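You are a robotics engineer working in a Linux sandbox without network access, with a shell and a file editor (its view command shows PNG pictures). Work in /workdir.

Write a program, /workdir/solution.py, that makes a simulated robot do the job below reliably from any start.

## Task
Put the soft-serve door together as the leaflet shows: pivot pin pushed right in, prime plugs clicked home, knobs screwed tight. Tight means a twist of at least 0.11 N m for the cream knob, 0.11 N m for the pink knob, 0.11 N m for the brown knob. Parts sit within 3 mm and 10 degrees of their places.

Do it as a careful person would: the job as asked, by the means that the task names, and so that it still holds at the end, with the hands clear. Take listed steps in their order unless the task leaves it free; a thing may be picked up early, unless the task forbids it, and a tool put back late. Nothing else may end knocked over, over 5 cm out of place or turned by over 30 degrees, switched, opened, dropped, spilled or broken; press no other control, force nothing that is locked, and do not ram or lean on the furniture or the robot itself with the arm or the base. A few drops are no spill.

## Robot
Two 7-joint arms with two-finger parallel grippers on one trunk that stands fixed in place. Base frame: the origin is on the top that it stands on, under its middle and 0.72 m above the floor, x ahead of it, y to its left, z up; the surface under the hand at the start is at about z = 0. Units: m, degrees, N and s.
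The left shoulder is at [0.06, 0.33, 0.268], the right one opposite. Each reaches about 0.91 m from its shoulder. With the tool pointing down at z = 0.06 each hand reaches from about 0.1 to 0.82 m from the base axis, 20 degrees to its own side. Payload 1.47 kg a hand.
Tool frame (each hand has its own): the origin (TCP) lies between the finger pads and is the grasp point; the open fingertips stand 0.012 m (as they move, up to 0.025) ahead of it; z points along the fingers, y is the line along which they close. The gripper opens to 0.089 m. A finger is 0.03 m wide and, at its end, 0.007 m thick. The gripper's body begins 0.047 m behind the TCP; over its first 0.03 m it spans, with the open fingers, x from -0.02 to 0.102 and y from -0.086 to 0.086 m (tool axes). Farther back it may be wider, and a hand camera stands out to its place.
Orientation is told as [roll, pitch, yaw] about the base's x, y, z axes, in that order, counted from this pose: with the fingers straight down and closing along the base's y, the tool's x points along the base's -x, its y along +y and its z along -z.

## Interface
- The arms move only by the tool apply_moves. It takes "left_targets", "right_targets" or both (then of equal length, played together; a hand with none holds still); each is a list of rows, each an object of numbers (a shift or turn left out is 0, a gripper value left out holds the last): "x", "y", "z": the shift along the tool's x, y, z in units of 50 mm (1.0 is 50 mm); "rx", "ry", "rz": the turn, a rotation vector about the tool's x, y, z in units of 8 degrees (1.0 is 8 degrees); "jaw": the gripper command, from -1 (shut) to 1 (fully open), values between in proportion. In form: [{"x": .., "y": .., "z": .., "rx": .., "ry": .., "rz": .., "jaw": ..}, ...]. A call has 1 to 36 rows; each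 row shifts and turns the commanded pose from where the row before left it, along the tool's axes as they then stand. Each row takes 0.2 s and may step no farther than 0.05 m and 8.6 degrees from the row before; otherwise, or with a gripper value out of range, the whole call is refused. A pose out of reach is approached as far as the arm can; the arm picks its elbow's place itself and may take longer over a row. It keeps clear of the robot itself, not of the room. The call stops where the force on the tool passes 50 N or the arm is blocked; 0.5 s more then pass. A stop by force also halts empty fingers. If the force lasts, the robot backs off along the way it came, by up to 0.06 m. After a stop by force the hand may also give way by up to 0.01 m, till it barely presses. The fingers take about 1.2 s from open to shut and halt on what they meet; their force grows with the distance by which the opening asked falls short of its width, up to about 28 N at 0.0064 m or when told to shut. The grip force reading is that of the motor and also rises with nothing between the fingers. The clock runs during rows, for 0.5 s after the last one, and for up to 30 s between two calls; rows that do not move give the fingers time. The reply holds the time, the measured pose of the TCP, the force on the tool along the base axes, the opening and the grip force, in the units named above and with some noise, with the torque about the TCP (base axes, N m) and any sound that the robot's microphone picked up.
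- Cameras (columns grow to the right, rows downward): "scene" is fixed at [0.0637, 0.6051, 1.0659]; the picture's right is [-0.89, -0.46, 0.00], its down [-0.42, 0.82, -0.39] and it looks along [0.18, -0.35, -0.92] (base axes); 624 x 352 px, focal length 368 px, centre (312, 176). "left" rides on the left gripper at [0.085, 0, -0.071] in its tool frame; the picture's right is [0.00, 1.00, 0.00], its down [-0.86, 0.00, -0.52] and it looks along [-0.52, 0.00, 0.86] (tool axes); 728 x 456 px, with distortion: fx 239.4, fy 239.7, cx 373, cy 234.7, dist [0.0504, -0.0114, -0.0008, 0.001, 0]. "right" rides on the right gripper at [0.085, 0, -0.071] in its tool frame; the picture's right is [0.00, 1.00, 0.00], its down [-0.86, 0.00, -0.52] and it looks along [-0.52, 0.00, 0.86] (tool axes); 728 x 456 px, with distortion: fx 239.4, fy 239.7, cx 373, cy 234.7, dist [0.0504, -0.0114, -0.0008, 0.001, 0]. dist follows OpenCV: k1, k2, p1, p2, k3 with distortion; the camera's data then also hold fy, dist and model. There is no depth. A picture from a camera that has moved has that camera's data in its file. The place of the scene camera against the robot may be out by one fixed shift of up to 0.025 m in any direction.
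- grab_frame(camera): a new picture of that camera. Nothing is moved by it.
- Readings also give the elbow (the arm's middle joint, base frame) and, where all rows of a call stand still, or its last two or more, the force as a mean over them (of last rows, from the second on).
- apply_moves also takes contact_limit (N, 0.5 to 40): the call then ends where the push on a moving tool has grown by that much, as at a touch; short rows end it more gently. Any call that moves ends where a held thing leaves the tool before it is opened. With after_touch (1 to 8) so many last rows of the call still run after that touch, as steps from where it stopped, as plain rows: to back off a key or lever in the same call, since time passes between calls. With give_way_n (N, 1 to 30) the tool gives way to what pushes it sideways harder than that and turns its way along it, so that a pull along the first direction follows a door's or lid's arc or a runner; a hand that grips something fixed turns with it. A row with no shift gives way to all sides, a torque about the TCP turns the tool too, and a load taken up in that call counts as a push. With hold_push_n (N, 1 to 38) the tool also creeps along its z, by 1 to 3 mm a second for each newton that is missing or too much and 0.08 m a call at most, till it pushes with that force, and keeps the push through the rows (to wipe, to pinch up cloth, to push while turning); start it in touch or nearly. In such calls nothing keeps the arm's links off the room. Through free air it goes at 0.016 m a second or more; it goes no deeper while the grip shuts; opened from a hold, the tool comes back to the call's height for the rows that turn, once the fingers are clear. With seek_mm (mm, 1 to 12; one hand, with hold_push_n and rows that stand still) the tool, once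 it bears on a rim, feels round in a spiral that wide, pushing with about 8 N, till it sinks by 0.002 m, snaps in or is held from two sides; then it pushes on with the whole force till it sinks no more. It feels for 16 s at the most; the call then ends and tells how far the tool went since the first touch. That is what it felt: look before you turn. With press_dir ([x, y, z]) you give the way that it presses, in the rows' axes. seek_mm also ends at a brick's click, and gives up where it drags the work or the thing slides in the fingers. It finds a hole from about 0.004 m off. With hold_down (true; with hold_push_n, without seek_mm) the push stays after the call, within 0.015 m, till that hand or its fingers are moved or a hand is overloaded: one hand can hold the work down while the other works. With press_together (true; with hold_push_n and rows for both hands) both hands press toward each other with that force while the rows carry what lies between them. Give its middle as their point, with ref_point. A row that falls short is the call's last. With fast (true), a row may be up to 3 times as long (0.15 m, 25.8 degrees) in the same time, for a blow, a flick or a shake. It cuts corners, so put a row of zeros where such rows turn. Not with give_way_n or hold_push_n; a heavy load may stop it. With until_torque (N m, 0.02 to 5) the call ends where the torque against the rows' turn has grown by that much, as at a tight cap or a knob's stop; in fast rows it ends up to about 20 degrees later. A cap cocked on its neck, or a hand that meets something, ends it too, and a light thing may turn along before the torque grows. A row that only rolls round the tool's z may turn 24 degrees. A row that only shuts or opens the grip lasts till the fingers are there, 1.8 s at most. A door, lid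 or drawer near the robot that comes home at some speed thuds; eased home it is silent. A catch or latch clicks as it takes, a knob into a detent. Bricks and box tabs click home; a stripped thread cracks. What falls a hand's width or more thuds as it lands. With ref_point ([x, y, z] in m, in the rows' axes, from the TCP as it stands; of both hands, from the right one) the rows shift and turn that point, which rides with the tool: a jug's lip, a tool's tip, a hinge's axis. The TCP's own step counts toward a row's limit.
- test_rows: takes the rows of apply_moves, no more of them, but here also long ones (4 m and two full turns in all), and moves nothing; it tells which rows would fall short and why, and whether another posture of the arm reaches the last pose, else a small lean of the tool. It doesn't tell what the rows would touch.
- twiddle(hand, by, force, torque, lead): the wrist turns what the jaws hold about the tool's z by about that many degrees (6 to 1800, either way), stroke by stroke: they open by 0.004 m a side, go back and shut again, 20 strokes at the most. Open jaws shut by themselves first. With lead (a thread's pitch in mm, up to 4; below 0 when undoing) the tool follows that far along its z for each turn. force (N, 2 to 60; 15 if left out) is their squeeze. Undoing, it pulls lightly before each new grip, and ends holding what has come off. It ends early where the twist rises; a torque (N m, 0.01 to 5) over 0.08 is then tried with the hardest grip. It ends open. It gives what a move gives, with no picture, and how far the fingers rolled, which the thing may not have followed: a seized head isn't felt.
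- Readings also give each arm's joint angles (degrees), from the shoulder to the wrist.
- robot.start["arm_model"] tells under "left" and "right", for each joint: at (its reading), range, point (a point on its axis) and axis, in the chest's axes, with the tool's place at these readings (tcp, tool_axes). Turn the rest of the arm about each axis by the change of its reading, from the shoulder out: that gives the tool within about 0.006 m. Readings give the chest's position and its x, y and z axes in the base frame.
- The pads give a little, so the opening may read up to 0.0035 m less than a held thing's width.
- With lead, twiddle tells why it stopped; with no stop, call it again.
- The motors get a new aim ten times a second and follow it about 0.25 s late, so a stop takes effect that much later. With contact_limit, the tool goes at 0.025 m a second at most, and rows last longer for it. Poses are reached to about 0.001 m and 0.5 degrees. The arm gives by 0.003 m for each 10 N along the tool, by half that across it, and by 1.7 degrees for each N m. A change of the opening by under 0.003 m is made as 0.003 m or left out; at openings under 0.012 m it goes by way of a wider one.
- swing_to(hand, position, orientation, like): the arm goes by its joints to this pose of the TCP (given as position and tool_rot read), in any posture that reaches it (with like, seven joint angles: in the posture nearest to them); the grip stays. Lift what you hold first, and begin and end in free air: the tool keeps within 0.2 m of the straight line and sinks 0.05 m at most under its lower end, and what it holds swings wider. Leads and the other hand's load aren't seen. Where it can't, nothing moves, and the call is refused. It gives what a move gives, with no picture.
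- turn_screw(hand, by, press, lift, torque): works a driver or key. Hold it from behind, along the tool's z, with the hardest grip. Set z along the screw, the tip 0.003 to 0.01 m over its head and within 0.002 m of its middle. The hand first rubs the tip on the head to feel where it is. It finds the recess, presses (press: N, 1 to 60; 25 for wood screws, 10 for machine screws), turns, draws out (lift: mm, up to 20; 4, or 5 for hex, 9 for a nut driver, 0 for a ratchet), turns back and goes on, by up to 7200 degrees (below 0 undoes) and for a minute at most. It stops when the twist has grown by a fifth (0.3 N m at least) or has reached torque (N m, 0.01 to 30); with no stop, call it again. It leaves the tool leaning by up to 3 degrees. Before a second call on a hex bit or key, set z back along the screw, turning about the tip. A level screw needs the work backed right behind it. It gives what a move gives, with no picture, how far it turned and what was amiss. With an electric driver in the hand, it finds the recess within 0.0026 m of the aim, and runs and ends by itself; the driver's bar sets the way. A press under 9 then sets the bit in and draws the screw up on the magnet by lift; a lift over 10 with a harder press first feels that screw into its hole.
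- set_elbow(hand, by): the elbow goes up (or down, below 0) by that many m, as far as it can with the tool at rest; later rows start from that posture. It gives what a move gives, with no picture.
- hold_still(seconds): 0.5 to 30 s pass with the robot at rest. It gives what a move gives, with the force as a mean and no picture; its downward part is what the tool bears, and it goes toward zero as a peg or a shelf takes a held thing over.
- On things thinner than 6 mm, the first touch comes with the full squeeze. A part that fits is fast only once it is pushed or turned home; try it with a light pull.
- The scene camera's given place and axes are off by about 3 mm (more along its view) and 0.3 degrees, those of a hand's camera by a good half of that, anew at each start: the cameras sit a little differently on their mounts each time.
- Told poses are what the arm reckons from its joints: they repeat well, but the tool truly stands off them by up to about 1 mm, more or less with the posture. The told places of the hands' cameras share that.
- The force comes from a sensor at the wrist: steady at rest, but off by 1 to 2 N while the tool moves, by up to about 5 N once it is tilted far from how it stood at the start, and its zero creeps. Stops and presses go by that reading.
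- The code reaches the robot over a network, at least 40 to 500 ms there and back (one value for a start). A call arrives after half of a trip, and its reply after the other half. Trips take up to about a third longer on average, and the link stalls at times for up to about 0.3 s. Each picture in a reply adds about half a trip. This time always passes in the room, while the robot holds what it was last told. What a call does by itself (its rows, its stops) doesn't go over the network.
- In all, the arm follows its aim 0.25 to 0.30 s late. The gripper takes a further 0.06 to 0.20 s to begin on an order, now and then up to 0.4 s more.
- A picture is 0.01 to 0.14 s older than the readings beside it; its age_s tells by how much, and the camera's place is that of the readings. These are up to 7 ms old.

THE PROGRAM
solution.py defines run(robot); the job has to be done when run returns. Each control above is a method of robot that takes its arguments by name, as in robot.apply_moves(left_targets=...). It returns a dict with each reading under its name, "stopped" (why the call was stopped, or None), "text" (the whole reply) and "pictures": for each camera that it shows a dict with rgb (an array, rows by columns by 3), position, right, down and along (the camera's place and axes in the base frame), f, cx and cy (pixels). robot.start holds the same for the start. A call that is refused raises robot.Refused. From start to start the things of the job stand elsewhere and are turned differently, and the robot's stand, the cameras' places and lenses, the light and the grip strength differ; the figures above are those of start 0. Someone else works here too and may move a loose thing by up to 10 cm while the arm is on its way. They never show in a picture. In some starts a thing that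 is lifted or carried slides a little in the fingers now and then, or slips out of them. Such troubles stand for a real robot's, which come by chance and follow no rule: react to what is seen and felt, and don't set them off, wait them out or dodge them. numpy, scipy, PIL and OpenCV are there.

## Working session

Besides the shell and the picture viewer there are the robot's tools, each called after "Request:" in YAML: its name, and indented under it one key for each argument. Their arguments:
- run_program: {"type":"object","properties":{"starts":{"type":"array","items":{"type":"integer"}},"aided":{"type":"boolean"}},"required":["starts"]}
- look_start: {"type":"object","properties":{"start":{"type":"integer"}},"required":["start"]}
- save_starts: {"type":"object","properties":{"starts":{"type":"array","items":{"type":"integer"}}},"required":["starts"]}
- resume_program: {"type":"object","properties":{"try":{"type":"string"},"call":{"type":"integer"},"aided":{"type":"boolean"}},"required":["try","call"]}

Start 0 reads:
clock: 0.0
left_position: [0.0679, 0.7303, 0.3467]
left_tool_rot: [0.0, 0.1, 0.0]
left_force: [0.0, 0.0, 0.0]
left_moment: [0.0, 0.0, 0.0]
left_opening: 0.0888
left_grip_force: 0.1
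left_joint angles: [-87.7, -15.1, -1.0, 113.1, -0.3, 82.0, 91.4]
left_elbow: [0.0581, 0.304, 0.565]
right_position: [0.388, 0.0585, 0.3314]
right_tool_rot: [0.0, 0.0, -0.2]
right_force: [0.0, 0.0, 0.0]
right_moment: [0.0, 0.0, 0.0]
right_opening: 0.0888
right_grip_force: 0.1
right_joint angles: [46.4, 5.9, 3.6, 93.0, -0.4, 81.2, -129.7]
right_elbow: [0.114, -0.2679, 0.554]
chest position: [0.0, -0.0, 0.268]
chest axes: [[1.0, 0.0, 0.0], [0.0, 1.0, 0.0], [0.0, 0.0, 1.0]]
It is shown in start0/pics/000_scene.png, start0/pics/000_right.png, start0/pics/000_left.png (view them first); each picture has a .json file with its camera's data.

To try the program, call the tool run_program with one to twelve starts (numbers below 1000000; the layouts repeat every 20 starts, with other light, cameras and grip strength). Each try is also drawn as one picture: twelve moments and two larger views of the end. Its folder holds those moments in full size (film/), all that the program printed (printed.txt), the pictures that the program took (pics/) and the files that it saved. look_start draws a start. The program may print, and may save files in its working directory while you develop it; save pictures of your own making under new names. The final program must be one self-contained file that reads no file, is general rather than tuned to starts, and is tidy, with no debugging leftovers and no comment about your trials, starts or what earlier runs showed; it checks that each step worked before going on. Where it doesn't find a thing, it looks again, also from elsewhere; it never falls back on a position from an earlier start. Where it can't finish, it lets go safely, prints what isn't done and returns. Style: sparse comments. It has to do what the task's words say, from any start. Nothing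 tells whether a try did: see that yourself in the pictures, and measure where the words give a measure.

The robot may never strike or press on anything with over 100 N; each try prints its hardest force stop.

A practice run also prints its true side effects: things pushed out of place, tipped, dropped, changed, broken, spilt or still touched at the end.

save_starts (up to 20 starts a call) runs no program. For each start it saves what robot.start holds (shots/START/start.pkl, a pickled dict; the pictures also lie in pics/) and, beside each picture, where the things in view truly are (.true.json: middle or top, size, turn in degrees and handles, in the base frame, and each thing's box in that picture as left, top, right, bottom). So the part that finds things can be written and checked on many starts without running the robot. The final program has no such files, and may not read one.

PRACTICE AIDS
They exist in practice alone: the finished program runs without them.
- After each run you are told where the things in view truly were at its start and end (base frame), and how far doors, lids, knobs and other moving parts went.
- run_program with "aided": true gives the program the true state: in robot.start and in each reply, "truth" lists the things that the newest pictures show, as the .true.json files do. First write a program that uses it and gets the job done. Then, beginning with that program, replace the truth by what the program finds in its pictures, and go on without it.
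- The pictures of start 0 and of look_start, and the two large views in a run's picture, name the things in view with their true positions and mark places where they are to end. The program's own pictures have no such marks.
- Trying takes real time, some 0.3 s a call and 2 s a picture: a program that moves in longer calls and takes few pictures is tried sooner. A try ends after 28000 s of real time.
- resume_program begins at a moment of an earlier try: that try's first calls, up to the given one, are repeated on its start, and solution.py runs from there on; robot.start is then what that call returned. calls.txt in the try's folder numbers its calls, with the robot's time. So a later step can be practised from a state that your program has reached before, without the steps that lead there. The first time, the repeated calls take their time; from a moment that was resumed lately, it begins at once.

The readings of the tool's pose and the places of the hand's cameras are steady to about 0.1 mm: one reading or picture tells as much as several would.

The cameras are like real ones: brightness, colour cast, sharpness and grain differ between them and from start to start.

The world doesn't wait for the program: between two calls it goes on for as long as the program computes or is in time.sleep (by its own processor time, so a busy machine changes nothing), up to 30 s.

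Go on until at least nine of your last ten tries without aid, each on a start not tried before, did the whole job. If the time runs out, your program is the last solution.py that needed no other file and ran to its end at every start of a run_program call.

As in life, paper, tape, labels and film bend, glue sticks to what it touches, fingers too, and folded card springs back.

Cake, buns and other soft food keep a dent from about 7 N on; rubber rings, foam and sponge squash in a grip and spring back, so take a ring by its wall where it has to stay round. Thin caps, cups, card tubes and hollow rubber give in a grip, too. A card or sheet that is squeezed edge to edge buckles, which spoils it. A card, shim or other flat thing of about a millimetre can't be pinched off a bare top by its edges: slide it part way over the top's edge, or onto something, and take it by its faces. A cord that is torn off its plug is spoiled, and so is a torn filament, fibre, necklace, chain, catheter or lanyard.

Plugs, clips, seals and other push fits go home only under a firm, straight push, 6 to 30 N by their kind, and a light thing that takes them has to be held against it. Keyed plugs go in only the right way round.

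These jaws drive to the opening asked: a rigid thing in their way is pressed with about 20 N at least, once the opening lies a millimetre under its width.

```bash
cd /workdir; ls -laR . | head -50; for f in start0/pics/*.json; do echo $f; cat $f; echo; done; nproc; free -g; python3 -c "import cv2, scipy, numpy; print(cv2.__version__, scipy.__version__, numpy.__version__)"
```

```text
.:
total 16
drwxr-xr-x  4 agent agent 4096 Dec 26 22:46 .
drwxr-xr-x 22 root  root  4096 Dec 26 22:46 ..
drwxr-xr-x  2 agent agent 4096 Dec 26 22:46 pics
drwxr-xr-x  3 agent agent 4096 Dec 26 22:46 start0

./pics:
total 8
drwxr-xr-x 2 agent agent 4096 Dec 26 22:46 .
drwxr-xr-x 4 agent agent 4096 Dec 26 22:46 ..

./start0:
total 12
drwxr-xr-x 3 agent agent 4096 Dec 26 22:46 .
drwxr-xr-x 4 agent agent 4096 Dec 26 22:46 ..
drwxr-xr-x 2 agent agent 4096 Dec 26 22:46 pics

./start0/pics:
total 1328
drwxr-xr-x 2 agent agent   4096 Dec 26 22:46 .
drwxr-xr-x 3 agent agent   4096 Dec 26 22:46 ..
-rw-r--r-- 1 agent agent    272 Jan  1  1970 000_left.json
-rw-r--r-- 1 agent agent 525440 Jan  1  1970 000_left.png
-rw-r--r-- 1 agent agent    272 Jan  1  1970 000_right.json
-rw-r--r-- 1 agent agent 459839 Jan  1  1970 000_right.png
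-rw-r--r-- 1 agent agent    199 Jan  1  1970 000_scene.json
-rw-r--r-- 1 agent agent 345116 Jan  1  1970 000_scene.png
start0/pics/000_left.json
{"position": [-0.0173, 0.7302, 0.4171], "right": [-0.0, 1.0, 0.0003], "down": [0.8558, -0.0002, 0.5174], "along": [0.5174, 0.0003, -0.8558], "f": 239.4, "cx": 373.0, "cy": 234.7, "fy": 239.7, "dist": [0.0504, -0.0114, -0.0008, 0.001, 0], "model": "radial", "age_s": 0.124}
start0/pics/000_right.json
{"position": [0.3033, 0.0596, 0.4021], "right": [0.0043, 1.0, 0.0001], "down": [0.8554, -0.0037, 0.518], "along": [0.518, -0.0022, -0.8554], "f": 239.4, "cx": 373.0, "cy": 234.7, "fy": 239.7, "dist": [0.0504, -0.0114, -0.0008, 0.001, 0], "model": "radial", "age_s": 0.097}
start0/pics/000_scene.json
{"position": [0.0637, 0.6051, 1.0659], "right": [-0.8879, -0.4601, 0.0], "down": [-0.4233, 0.8169, -0.3917], "along": [0.1802, -0.3478, -0.9201], "f": 367.9, "cx": 312.0, "cy": 176.0, "age_s": 0.112}
2
               total        used        free      shared  buff/cache   available
Mem:               3           0           3           0           0           3
Swap:              0           0           0
4.12.0 1.16.1 2.3.5
```

View /workdir/start0/pics/000_scene.png

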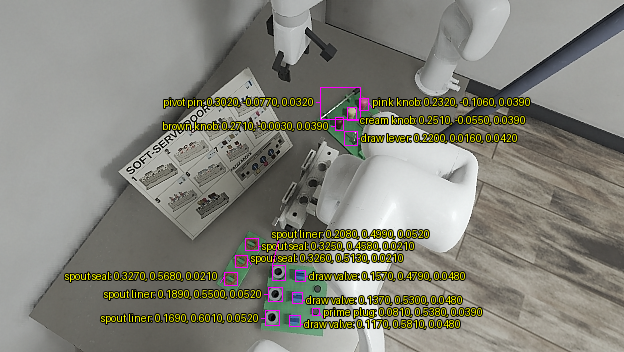

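View /workdir/start0/pics/000_right.png

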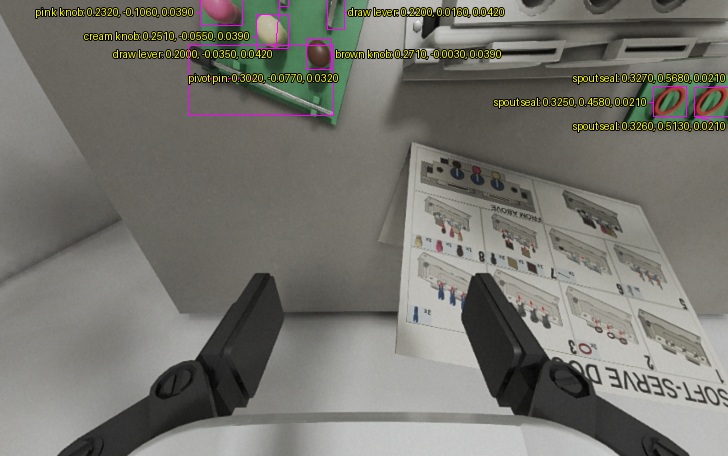

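View /workdir/start0/pics/000_left.png

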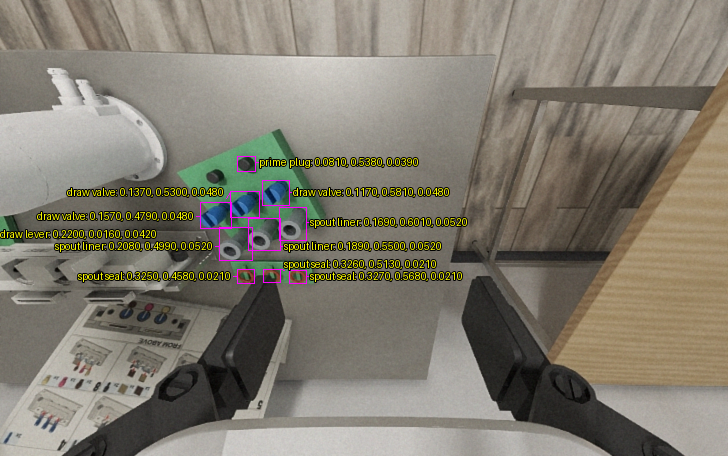

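Request:
save_starts:
  starts: [0,1,2,3,4,5,6,7,8,9,10,11,12,13,14,15,16,17,18,19]

```text
shots/0: start.pkl, pics/000_scene.true.json, pics/000_right.true.json, pics/000_left.true.json
shots/1: start.pkl, pics/000_scene.true.json, pics/000_right.true.json, pics/000_left.true.json
shots/2: start.pkl, pics/000_scene.true.json, pics/000_right.true.json, pics/000_left.true.json
shots/3: start.pkl, pics/000_scene.true.json, pics/000_right.true.json, pics/000_left.true.json
shots/4: start.pkl, pics/000_scene.true.json, pics/000_right.true.json, pics/000_left.true.json
shots/5: start.pkl, pics/000_scene.true.json, pics/000_right.true.json, pics/000_left.true.json
shots/6: start.pkl, pics/000_scene.true.json, pics/000_right.true.json, pics/000_left.true.json
shots/7: start.pkl, pics/000_scene.true.json, pics/000_right.true.json, pics/000_left.true.json
shots/8: start.pkl, pics/000_scene.true.json, pics/000_right.true.json, pics/000_left.true.json
shots/9: start.pkl, pics/000_scene.true.json, pics/000_right.true.json, pics/000_left.true.json
shots/10: start.pkl, pics/000_scene.true.json, pics/000_right.true.json, pics/000_left.true.json
shots/11: start.pkl, pics/000_scene.true.json, pics/000_right.true.json, pics/000_left.true.json
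shots/12: start.pkl, pics/000_scene.true.json, pics/000_right.true.json, pics/000_left.true.json
shots/13: start.pkl, pics/000_scene.true.json, pics/000_right.true.json, pics/000_left.true.json
shots/14: start.pkl, pics/000_scene.true.json, pics/000_right.true.json, pics/000_left.true.json
shots/15: start.pkl, pics/000_scene.true.json, pics/000_right.true.json, pics/000_left.true.json
shots/16: start.pkl, pics/000_scene.true.json, pics/000_right.true.json, pics/000_left.true.json
shots/17: start.pkl, pics/000_scene.true.json, pics/000_right.true.json, pics/000_left.true.json
shots/18: start.pkl, pics/000_scene.true.json, pics/000_right.true.json, pics/000_left.true.json
shots/19: start.pkl, pics/000_scene.true.json, pics/000_right.true.json, pics/000_left.true.json
```

```bash
cd /workdir; ls shots/0 shots/0/pics; for c in scene left right; do echo == $c; cat shots/0/pics/000_$c.true.json; echo; done; python3 -c "
import pickle
d=pickle.load(open('shots/0/start.pkl','rb'))
for k,v in d.items():
    if k=='pictures':
        for c,p in v.items(): print(c,{a:(b if a!='rgb' else b.shape) for a,b in p.items()})
    else: print(k,':',v)
"
```

```text
shots/0:
pics
start.pkl

shots/0/pics:
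000_left.json
000_left.png
000_left.true.json
000_right.json
000_right.png
000_right.true.json
000_scene.json
000_scene.png
000_scene.true.json
== scene
{"time_s": 0.0, "things": [{"name": "spout seal", "centre": [0.327, 0.568, 0.021], "size": [0.034, 0.034, 0.004], "yaw": -91.0, "tilt": 0, "foot_top_z": [0.019, 0.023], "box": [224, 272, 237, 285]}, {"name": "spout liner", "centre": [0.169, 0.601, 0.052], "size": [0.034, 0.034, 0.09], "yaw": -69.0, "tilt": 0, "foot_top_z": [0.007, 0.097], "box": [265, 310, 279, 325]}, {"name": "draw valve", "centre": [0.117, 0.581, 0.048], "size": [0.025, 0.025, 0.082], "yaw": -69.0, "tilt": 0, "foot_top_z": [0.007, 0.089], "box": [289, 315, 300, 326]}, {"name": "draw lever", "centre": [0.22, 0.016, 0.042], "size": [0.016, 0.049, 0.071], "yaw": -111.0, "tilt": 0, "foot_top_z": [0.006, 0.077], "box": [344, 131, 357, 145]}, {"name": "spout seal", "centre": [0.326, 0.513, 0.021], "size": [0.034, 0.034, 0.004], "yaw": -91.0, "tilt": 0, "foot_top_z": [0.019, 0.023], "box": [235, 255, 247, 267]}, {"name": "spout liner", "centre": [0.189, 0.55, 0.052], "size": [0.034, 0.034, 0.09], "yaw": -69.0, "tilt": 0, "foot_top_z": [0.007, 0.097], "box": [268, 287, 282, 301]}, {"name": "draw valve", "centre": [0.137, 0.53, 0.048], "size": [0.025, 0.025, 0.082], "yaw": -69.0, "tilt": 0, "foot_top_z": [0.007, 0.089], "box": [292, 292, 302, 303]}, {"name": "draw lever", "centre": [0.2, -0.035, 0.042], "size": [0.016, 0.049, 0.071], "yaw": -111.0, "tilt": 0, "foot_top_z": [0.006, 0.077]}, {"name": "spout seal", "centre": [0.325, 0.458, 0.021], "size": [0.034, 0.034, 0.004], "yaw": -91.0, "tilt": 0, "foot_top_z": [0.019, 0.023], "box": [245, 238, 258, 250]}, {"name": "spout liner", "centre": [0.208, 0.499, 0.052], "size": [0.034, 0.034, 0.09], "yaw": -69.0, "tilt":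 0, "foot_top_z": [0.007, 0.097], "box": [272, 265, 285, 280]}, {"name": "draw valve", "centre": [0.157, 0.479, 0.048], "size": [0.025, 0.025, 0.082], "yaw": -69.0, "tilt": 0, "foot_top_z": [0.007, 0.089], "box": [295, 270, 305, 281]}, {"name": "pivot pin", "centre": [0.302, -0.077, 0.032], "size": [0.018, 0.018, 0.174], "yaw": -7.0, "tilt": 90, "foot_top_z": [0.023, 0.041], "box": [320, 87, 360, 119]}, {"name": "cream knob", "centre": [0.251, -0.055, 0.039], "size": [0.026, 0.026, 0.048], "yaw": -111.0, "tilt": 0, "foot_top_z": [0.015, 0.063], "box": [347, 107, 356, 120]}, {"name": "pink knob", "centre": [0.232, -0.106, 0.039], "size": [0.026, 0.026, 0.048], "yaw": -111.0, "tilt": 0, "foot_top_z": [0.015, 0.063], "box": [359, 98, 368, 110]}, {"name": "brown knob", "centre": [0.271, -0.003, 0.039], "size": [0.026, 0.026, 0.048], "yaw": -111.0, "tilt": 0, "foot_top_z": [0.015, 0.063], "box": [335, 117, 343, 130]}, {"name": "prime plug", "centre": [0.081, 0.538, 0.039], "size": [0.018, 0.018, 0.04], "yaw": -69.0, "tilt": 0, "foot_top_z": [0.019, 0.059], "box": [312, 308, 319, 315]}]}
== left
{"time_s": 0.0, "things": [{"name": "spout seal", "centre": [0.327, 0.568, 0.021], "size": [0.034, 0.034, 0.004], "yaw": -91.0, "tilt": 0, "foot_top_z": [0.019, 0.023], "box": [289, 270, 306, 283]}, {"name": "spout liner", "centre": [0.169, 0.601, 0.052], "size": [0.034, 0.034, 0.09], "yaw": -69.0, "tilt": 0, "foot_top_z": [0.007, 0.097], "box": [279, 207, 306, 240]}, {"name": "draw valve", "centre": [0.117, 0.581, 0.048], "size": [0.025, 0.025, 0.082], "yaw": -69.0, "tilt": 0, "foot_top_z": [0.007, 0.089], "box": [262, 180, 289, 205]}, {"name": "draw lever", "centre": [0.22, 0.016, 0.042], "size": [0.016, 0.049, 0.071], "yaw": -111.0, "tilt": 0, "foot_top_z": [0.006, 0.077], "box": [-10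, 221, -6, 244]}, {"name": "spout seal", "centre": [0.326, 0.513, 0.021], "size": [0.034, 0.034, 0.004], "yaw": -91.0, "tilt": 0, "foot_top_z": [0.019, 0.023], "box": [263, 269, 280, 282]}, {"name": "spout liner", "centre": [0.189, 0.55, 0.052], "size": [0.034, 0.034, 0.09], "yaw": -69.0, "tilt": 0, "foot_top_z": [0.007, 0.097], "box": [248, 218, 280, 250]}, {"name": "draw valve", "centre": [0.137, 0.53, 0.048], "size": [0.025, 0.025, 0.082], "yaw": -69.0, "tilt": 0, "foot_top_z": [0.007, 0.089], "box": [230, 191, 259, 217]}, {"name": "draw lever", "centre": [0.2, -0.035, 0.042], "size": [0.016, 0.049, 0.071], "yaw": -111.0, "tilt": 0, "foot_top_z": [0.006, 0.077]}, {"name": "spout seal", "centre": [0.325, 0.458, 0.021], "size": [0.034, 0.034, 0.004], "yaw": -91.0, "tilt": 0, "foot_top_z": [0.019, 0.023], "box": [237, 269, 254, 283]}, {"name": "spout liner", "centre": [0.208, 0.499, 0.052], "size": [0.034, 0.034, 0.09], "yaw": -69.0, "tilt": 0, "foot_top_z": [0.007, 0.097], "box": [219, 227, 252, 260]}, {"name": "draw valve", "centre": [0.157, 0.479, 0.048], "size": [0.025, 0.025, 0.082], "yaw": -69.0, "tilt": 0, "foot_top_z": [0.007, 0.089], "box": [200, 202, 231, 228]}, {"name": "pivot pin", "centre": [0.302, -0.077, 0.032], "size": [0.018, 0.018, 0.174], "yaw": -7.0, "tilt": 90, "foot_top_z": [0.023, 0.041]}, {"name": "cream knob", "centre": [0.251, -0.055, 0.039], "size": [0.026, 0.026, 0.048], "yaw": -111.0, "tilt": 0, "foot_top_z": [0.015, 0.063]}, {"name": "pink knob", "centre": [0.232, -0.106, 0.039], "size": [0.026, 0.026, 0.048], "yaw": -111.0, "tilt": 0, "foot_top_z": [0.015, 0.063]}, {"name": "brown knob", "centre": [0.271, -0.003, 0.039], "size": [0.026, 0.026, 0.048], "yaw": -111.0, "tilt": 0, "foot_top_z": [0.015, 0.063]}, {"name": "prime plug", "centre":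 [0.081, 0.538, 0.039], "size": [0.018, 0.018, 0.04], "yaw": -69.0, "tilt": 0, "foot_top_z": [0.019, 0.059], "box": [237, 156, 255, 171]}]}
== right
{"time_s": 0.0, "things": [{"name": "spout seal", "centre": [0.327, 0.568, 0.021], "size": [0.034, 0.034, 0.004], "yaw": -91.0, "tilt": 0, "foot_top_z": [0.019, 0.023], "box": [734, 88, 759, 116]}, {"name": "spout liner", "centre": [0.169, 0.601, 0.052], "size": [0.034, 0.034, 0.09], "yaw": -69.0, "tilt": 0, "foot_top_z": [0.007, 0.097]}, {"name": "draw valve", "centre": [0.117, 0.581, 0.048], "size": [0.025, 0.025, 0.082], "yaw": -69.0, "tilt": 0, "foot_top_z": [0.007, 0.089]}, {"name": "draw lever", "centre": [0.22, 0.016, 0.042], "size": [0.016, 0.049, 0.071], "yaw": -111.0, "tilt": 0, "foot_top_z": [0.006, 0.077], "box": [327, -2, 344, 29]}, {"name": "spout seal", "centre": [0.326, 0.513, 0.021], "size": [0.034, 0.034, 0.004], "yaw": -91.0, "tilt": 0, "foot_top_z": [0.019, 0.023], "box": [694, 87, 728, 116]}, {"name": "spout liner", "centre": [0.189, 0.55, 0.052], "size": [0.034, 0.034, 0.09], "yaw": -69.0, "tilt": 0, "foot_top_z": [0.007, 0.097]}, {"name": "draw valve", "centre": [0.137, 0.53, 0.048], "size": [0.025, 0.025, 0.082], "yaw": -69.0, "tilt": 0, "foot_top_z": [0.007, 0.089]}, {"name": "draw lever", "centre": [0.2, -0.035, 0.042], "size": [0.016, 0.049, 0.071], "yaw": -111.0, "tilt": 0, "foot_top_z": [0.006, 0.077], "box": [279, -2, 288, 6]}, {"name": "spout seal", "centre": [0.325, 0.458, 0.021], "size": [0.034, 0.034, 0.004], "yaw": -91.0, "tilt": 0, "foot_top_z": [0.019, 0.023], "box": [653, 86, 686, 116]}, {"name": "spout liner", "centre": [0.208, 0.499, 0.052], "size": [0.034, 0.034, 0.09], "yaw": -69.0, "tilt": 0, "foot_top_z": [0.007, 0.097]}, {"name": "draw valve", "centre": [0.157, 0.479, 0.048], "size":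 [0.025, 0.025, 0.082], "yaw": -69.0, "tilt": 0, "foot_top_z": [0.007, 0.089]}, {"name": "pivot pin", "centre": [0.302, -0.077, 0.032], "size": [0.018, 0.018, 0.174], "yaw": -7.0, "tilt": 90, "foot_top_z": [0.023, 0.041], "box": [188, 45, 333, 115]}, {"name": "cream knob", "centre": [0.251, -0.055, 0.039], "size": [0.026, 0.026, 0.048], "yaw": -111.0, "tilt": 0, "foot_top_z": [0.015, 0.063], "box": [256, 14, 288, 48]}, {"name": "pink knob", "centre": [0.232, -0.106, 0.039], "size": [0.026, 0.026, 0.048], "yaw": -111.0, "tilt": 0, "foot_top_z": [0.015, 0.063], "box": [200, -4, 242, 25]}, {"name": "brown knob", "centre": [0.271, -0.003, 0.039], "size": [0.026, 0.026, 0.048], "yaw": -111.0, "tilt": 0, "foot_top_z": [0.015, 0.063], "box": [306, 39, 331, 69]}, {"name": "prime plug", "centre": [0.081, 0.538, 0.039], "size": [0.018, 0.018, 0.04], "yaw": -69.0, "tilt": 0, "foot_top_z": [0.019, 0.059]}]}
stopped : None
text : clock: 0.0
left_position: [0.0679, 0.7303, 0.3467]
left_tool_rot: [0.0, 0.1, 0.0]
left_force: [0.0, 0.0, 0.0]
left_moment: [0.0, 0.0, 0.0]
left_opening: 0.0888
left_grip_force: 0.1
left_joint angles: [-87.7, -15.1, -1.0, 113.1, -0.3, 82.0, 91.4]
left_elbow: [0.0581, 0.304, 0.565]
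right_position: [0.388, 0.0585, 0.3314]
right_tool_rot: [0.0, 0.0, -0.2]
right_force: [0.0, 0.0, 0.0]
right_moment: [0.0, 0.0, 0.0]
right_opening: 0.0888
right_grip_force: 0.1
right_joint angles: [46.4, 5.9, 3.6, 93.0, -0.4, 81.2, -129.7]
right_elbow: [0.114, -0.2679, 0.554]
chest position: [0.0, -0.0, 0.268]
chest axes: [[1.0, 0.0, 0.0], [0.0, 1.0, 0.0], [0.0, 0.0, 1.0]]
clock : 0.0
left_position : [0.0679, 0.7303, 0.3467]
left_tool_rot : [0.0, 0.1, 0.0]
left_force : [0.0, 0.0, 0.0]
left_moment : [0.0, 0.0, 0.0]
left_opening : 0.0888
left_grip_force : 0.1
left_joint angles : [-87.7, -15.1, -1.0, 113.1, -0.3, 82.0, 91.4]
left_elbow : [0.0581, 0.304, 0.565]
right_position : [0.388, 0.0585, 0.3314]
right_tool_rot : [0.0, 0.0, -0.2]
right_force : [0.0, 0.0, 0.0]
right_moment : [0.0, 0.0, 0.0]
right_opening : 0.0888
right_grip_force : 0.1
right_joint angles : [46.4, 5.9, 3.6, 93.0, -0.4, 81.2, -129.7]
right_elbow : [0.114, -0.2679, 0.554]
chest position : [0.0, -0.0, 0.268]
chest axes : [[1.0, 0.0, 0.0], [0.0, 1.0, 0.0], [0.0, 0.0, 1.0]]
scene {'position': array([0.0637, 0.6051, 1.0659]), 'right': array([-0.8879, -0.4601,  0.    ]), 'down': array([-0.4233,  0.8169, -0.3917]), 'along': array([ 0.1802, -0.3478, -0.9201]), 'f': 367.9, 'cx': 312.0, 'cy': 176.0, 'age_s': 0.112, 'rgb': (352, 624, 3)}
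right {'position': array([0.3033, 0.0596, 0.4021]), 'right': array([4.3e-03, 1.0e+00, 1.0e-04]), 'down': array([ 0.8554, -0.0037,  0.518 ]), 'along': array([ 0.518 , -0.0022, -0.8554]), 'f': 239.4, 'cx': 373.0, 'cy': 234.7, 'fy': 239.7, 'dist': array([ 0.0504, -0.0114, -0.0008,  0.001 ,  0.    ]), 'model': 'radial', 'age_s': 0.097, 'rgb': (456, 728, 3)}
left {'position': array([-0.0173,  0.7302,  0.4171]), 'right': array([-0.e+00,  1.e+00,  3.e-04]), 'down': array([ 8.558e-01, -2.000e-04,  5.174e-01]), 'along': array([ 5.174e-01,  3.000e-04, -8.558e-01]), 'f': 239.4, 'cx': 373.0, 'cy': 234.7, 'fy': 239.7, 'dist': array([ 0.0504, -0.0114, -0.0008,  0.001 ,  0.    ]), 'model': 'radial', 'age_s': 0.124, 'rgb': (456, 728, 3)}
arm_model : {'left': {'at': [-87.71, -15.1, -0.96, 113.13, -0.3, 81.95, 91.41], 'range': [[-175.0, 175.0], [-116.0, 118.0], [-175.0, 175.0], [-3.0, 181.0], [-175.0, 175.0], [-95.0, 178.0], [-175.0, 175.0]], 'point': [[0.06, 0.33, 0.0], [0.06, 0.33, 0.0], [0.0569, 0.2537, 0.2829], [0.0581, 0.3044, 0.2966], [0.0663, 0.6543, 0.3255], [0.0663, 0.6543, 0.3255], [0.0681, 0.7303, 0.2285]], 'axis': [[0.0, 0.0, -1.0], [-0.9992, 0.04, 0.0], [0.0104, 0.2603, -0.9655], [-0.9997, 0.0238, -0.0044], [-0.0242, -0.9899, 0.1397], [-0.9997, 0.0245, 0.0009], [0.0009, -0.0003, 1.0]], 'slides': [False, False, False, False, False, False, False], 'tcp': [0.0679, 0.7303, 0.0787], 'tool_axes': [[-1.0, -0.0001, 0.0009], [-0.0001, 1.0, 0.0003], [-0.0009, 0.0003, -1.0]]}, 'right': {'at': [46.4, 5.87, 3.63, 92.95, -0.37, 81.18, -129.7], 'range': [[-175.0, 175.0], [-116.0, 118.0], [-175.0, 175.0], [-3.0, 181.0], [-175.0, 175.0], [-95.0, 178.0], [-175.0, 175.0]], 'point': [[0.06, -0.33, 0.0], [0.06, -0.33, 0.0], [0.0807, -0.3083, 0.2915], [0.1142, -0.2683, 0.2861], [0.3394, 0.0001, 0.3103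], [0.3394, 0.0001, 0.3103], [0.3882, 0.0584, 0.2133]], 'axis': [[0.0, 0.0, 1.0], [-0.7242, 0.6896, 0.0], [0.0705, 0.0741, 0.9948], [-0.7662, 0.6426, 0.0065], [0.6342, 0.7578, -0.1532], [-0.7669, 0.6418, 0.0002], [0.0, 0.0002, -1.0]], 'slides': [False, False, False, False, False, False, False], 'tcp': [0.3882, 0.0584, 0.0635], 'tool_axes': [[-1.0, 0.004, 0.0], [0.004, 1.0, 0.0002], [0.0, 0.0002, -1.0]]}}
```

```bash
cd /workdir; mkdir -p tmp; python3 -c "
import cv2,numpy as np
ims=[cv2.imread(f'shots/{i}/pics/000_scene.png') for i in range(20)]
for k in range(2):
    rows=[np.hstack(ims[k*10+r*2:k*10+r*2+2]) for r in range(5)]
    cv2.imwrite(f'tmp/sc{k}.png',np.vstack(rows))
"
```

```text
(no output)
```

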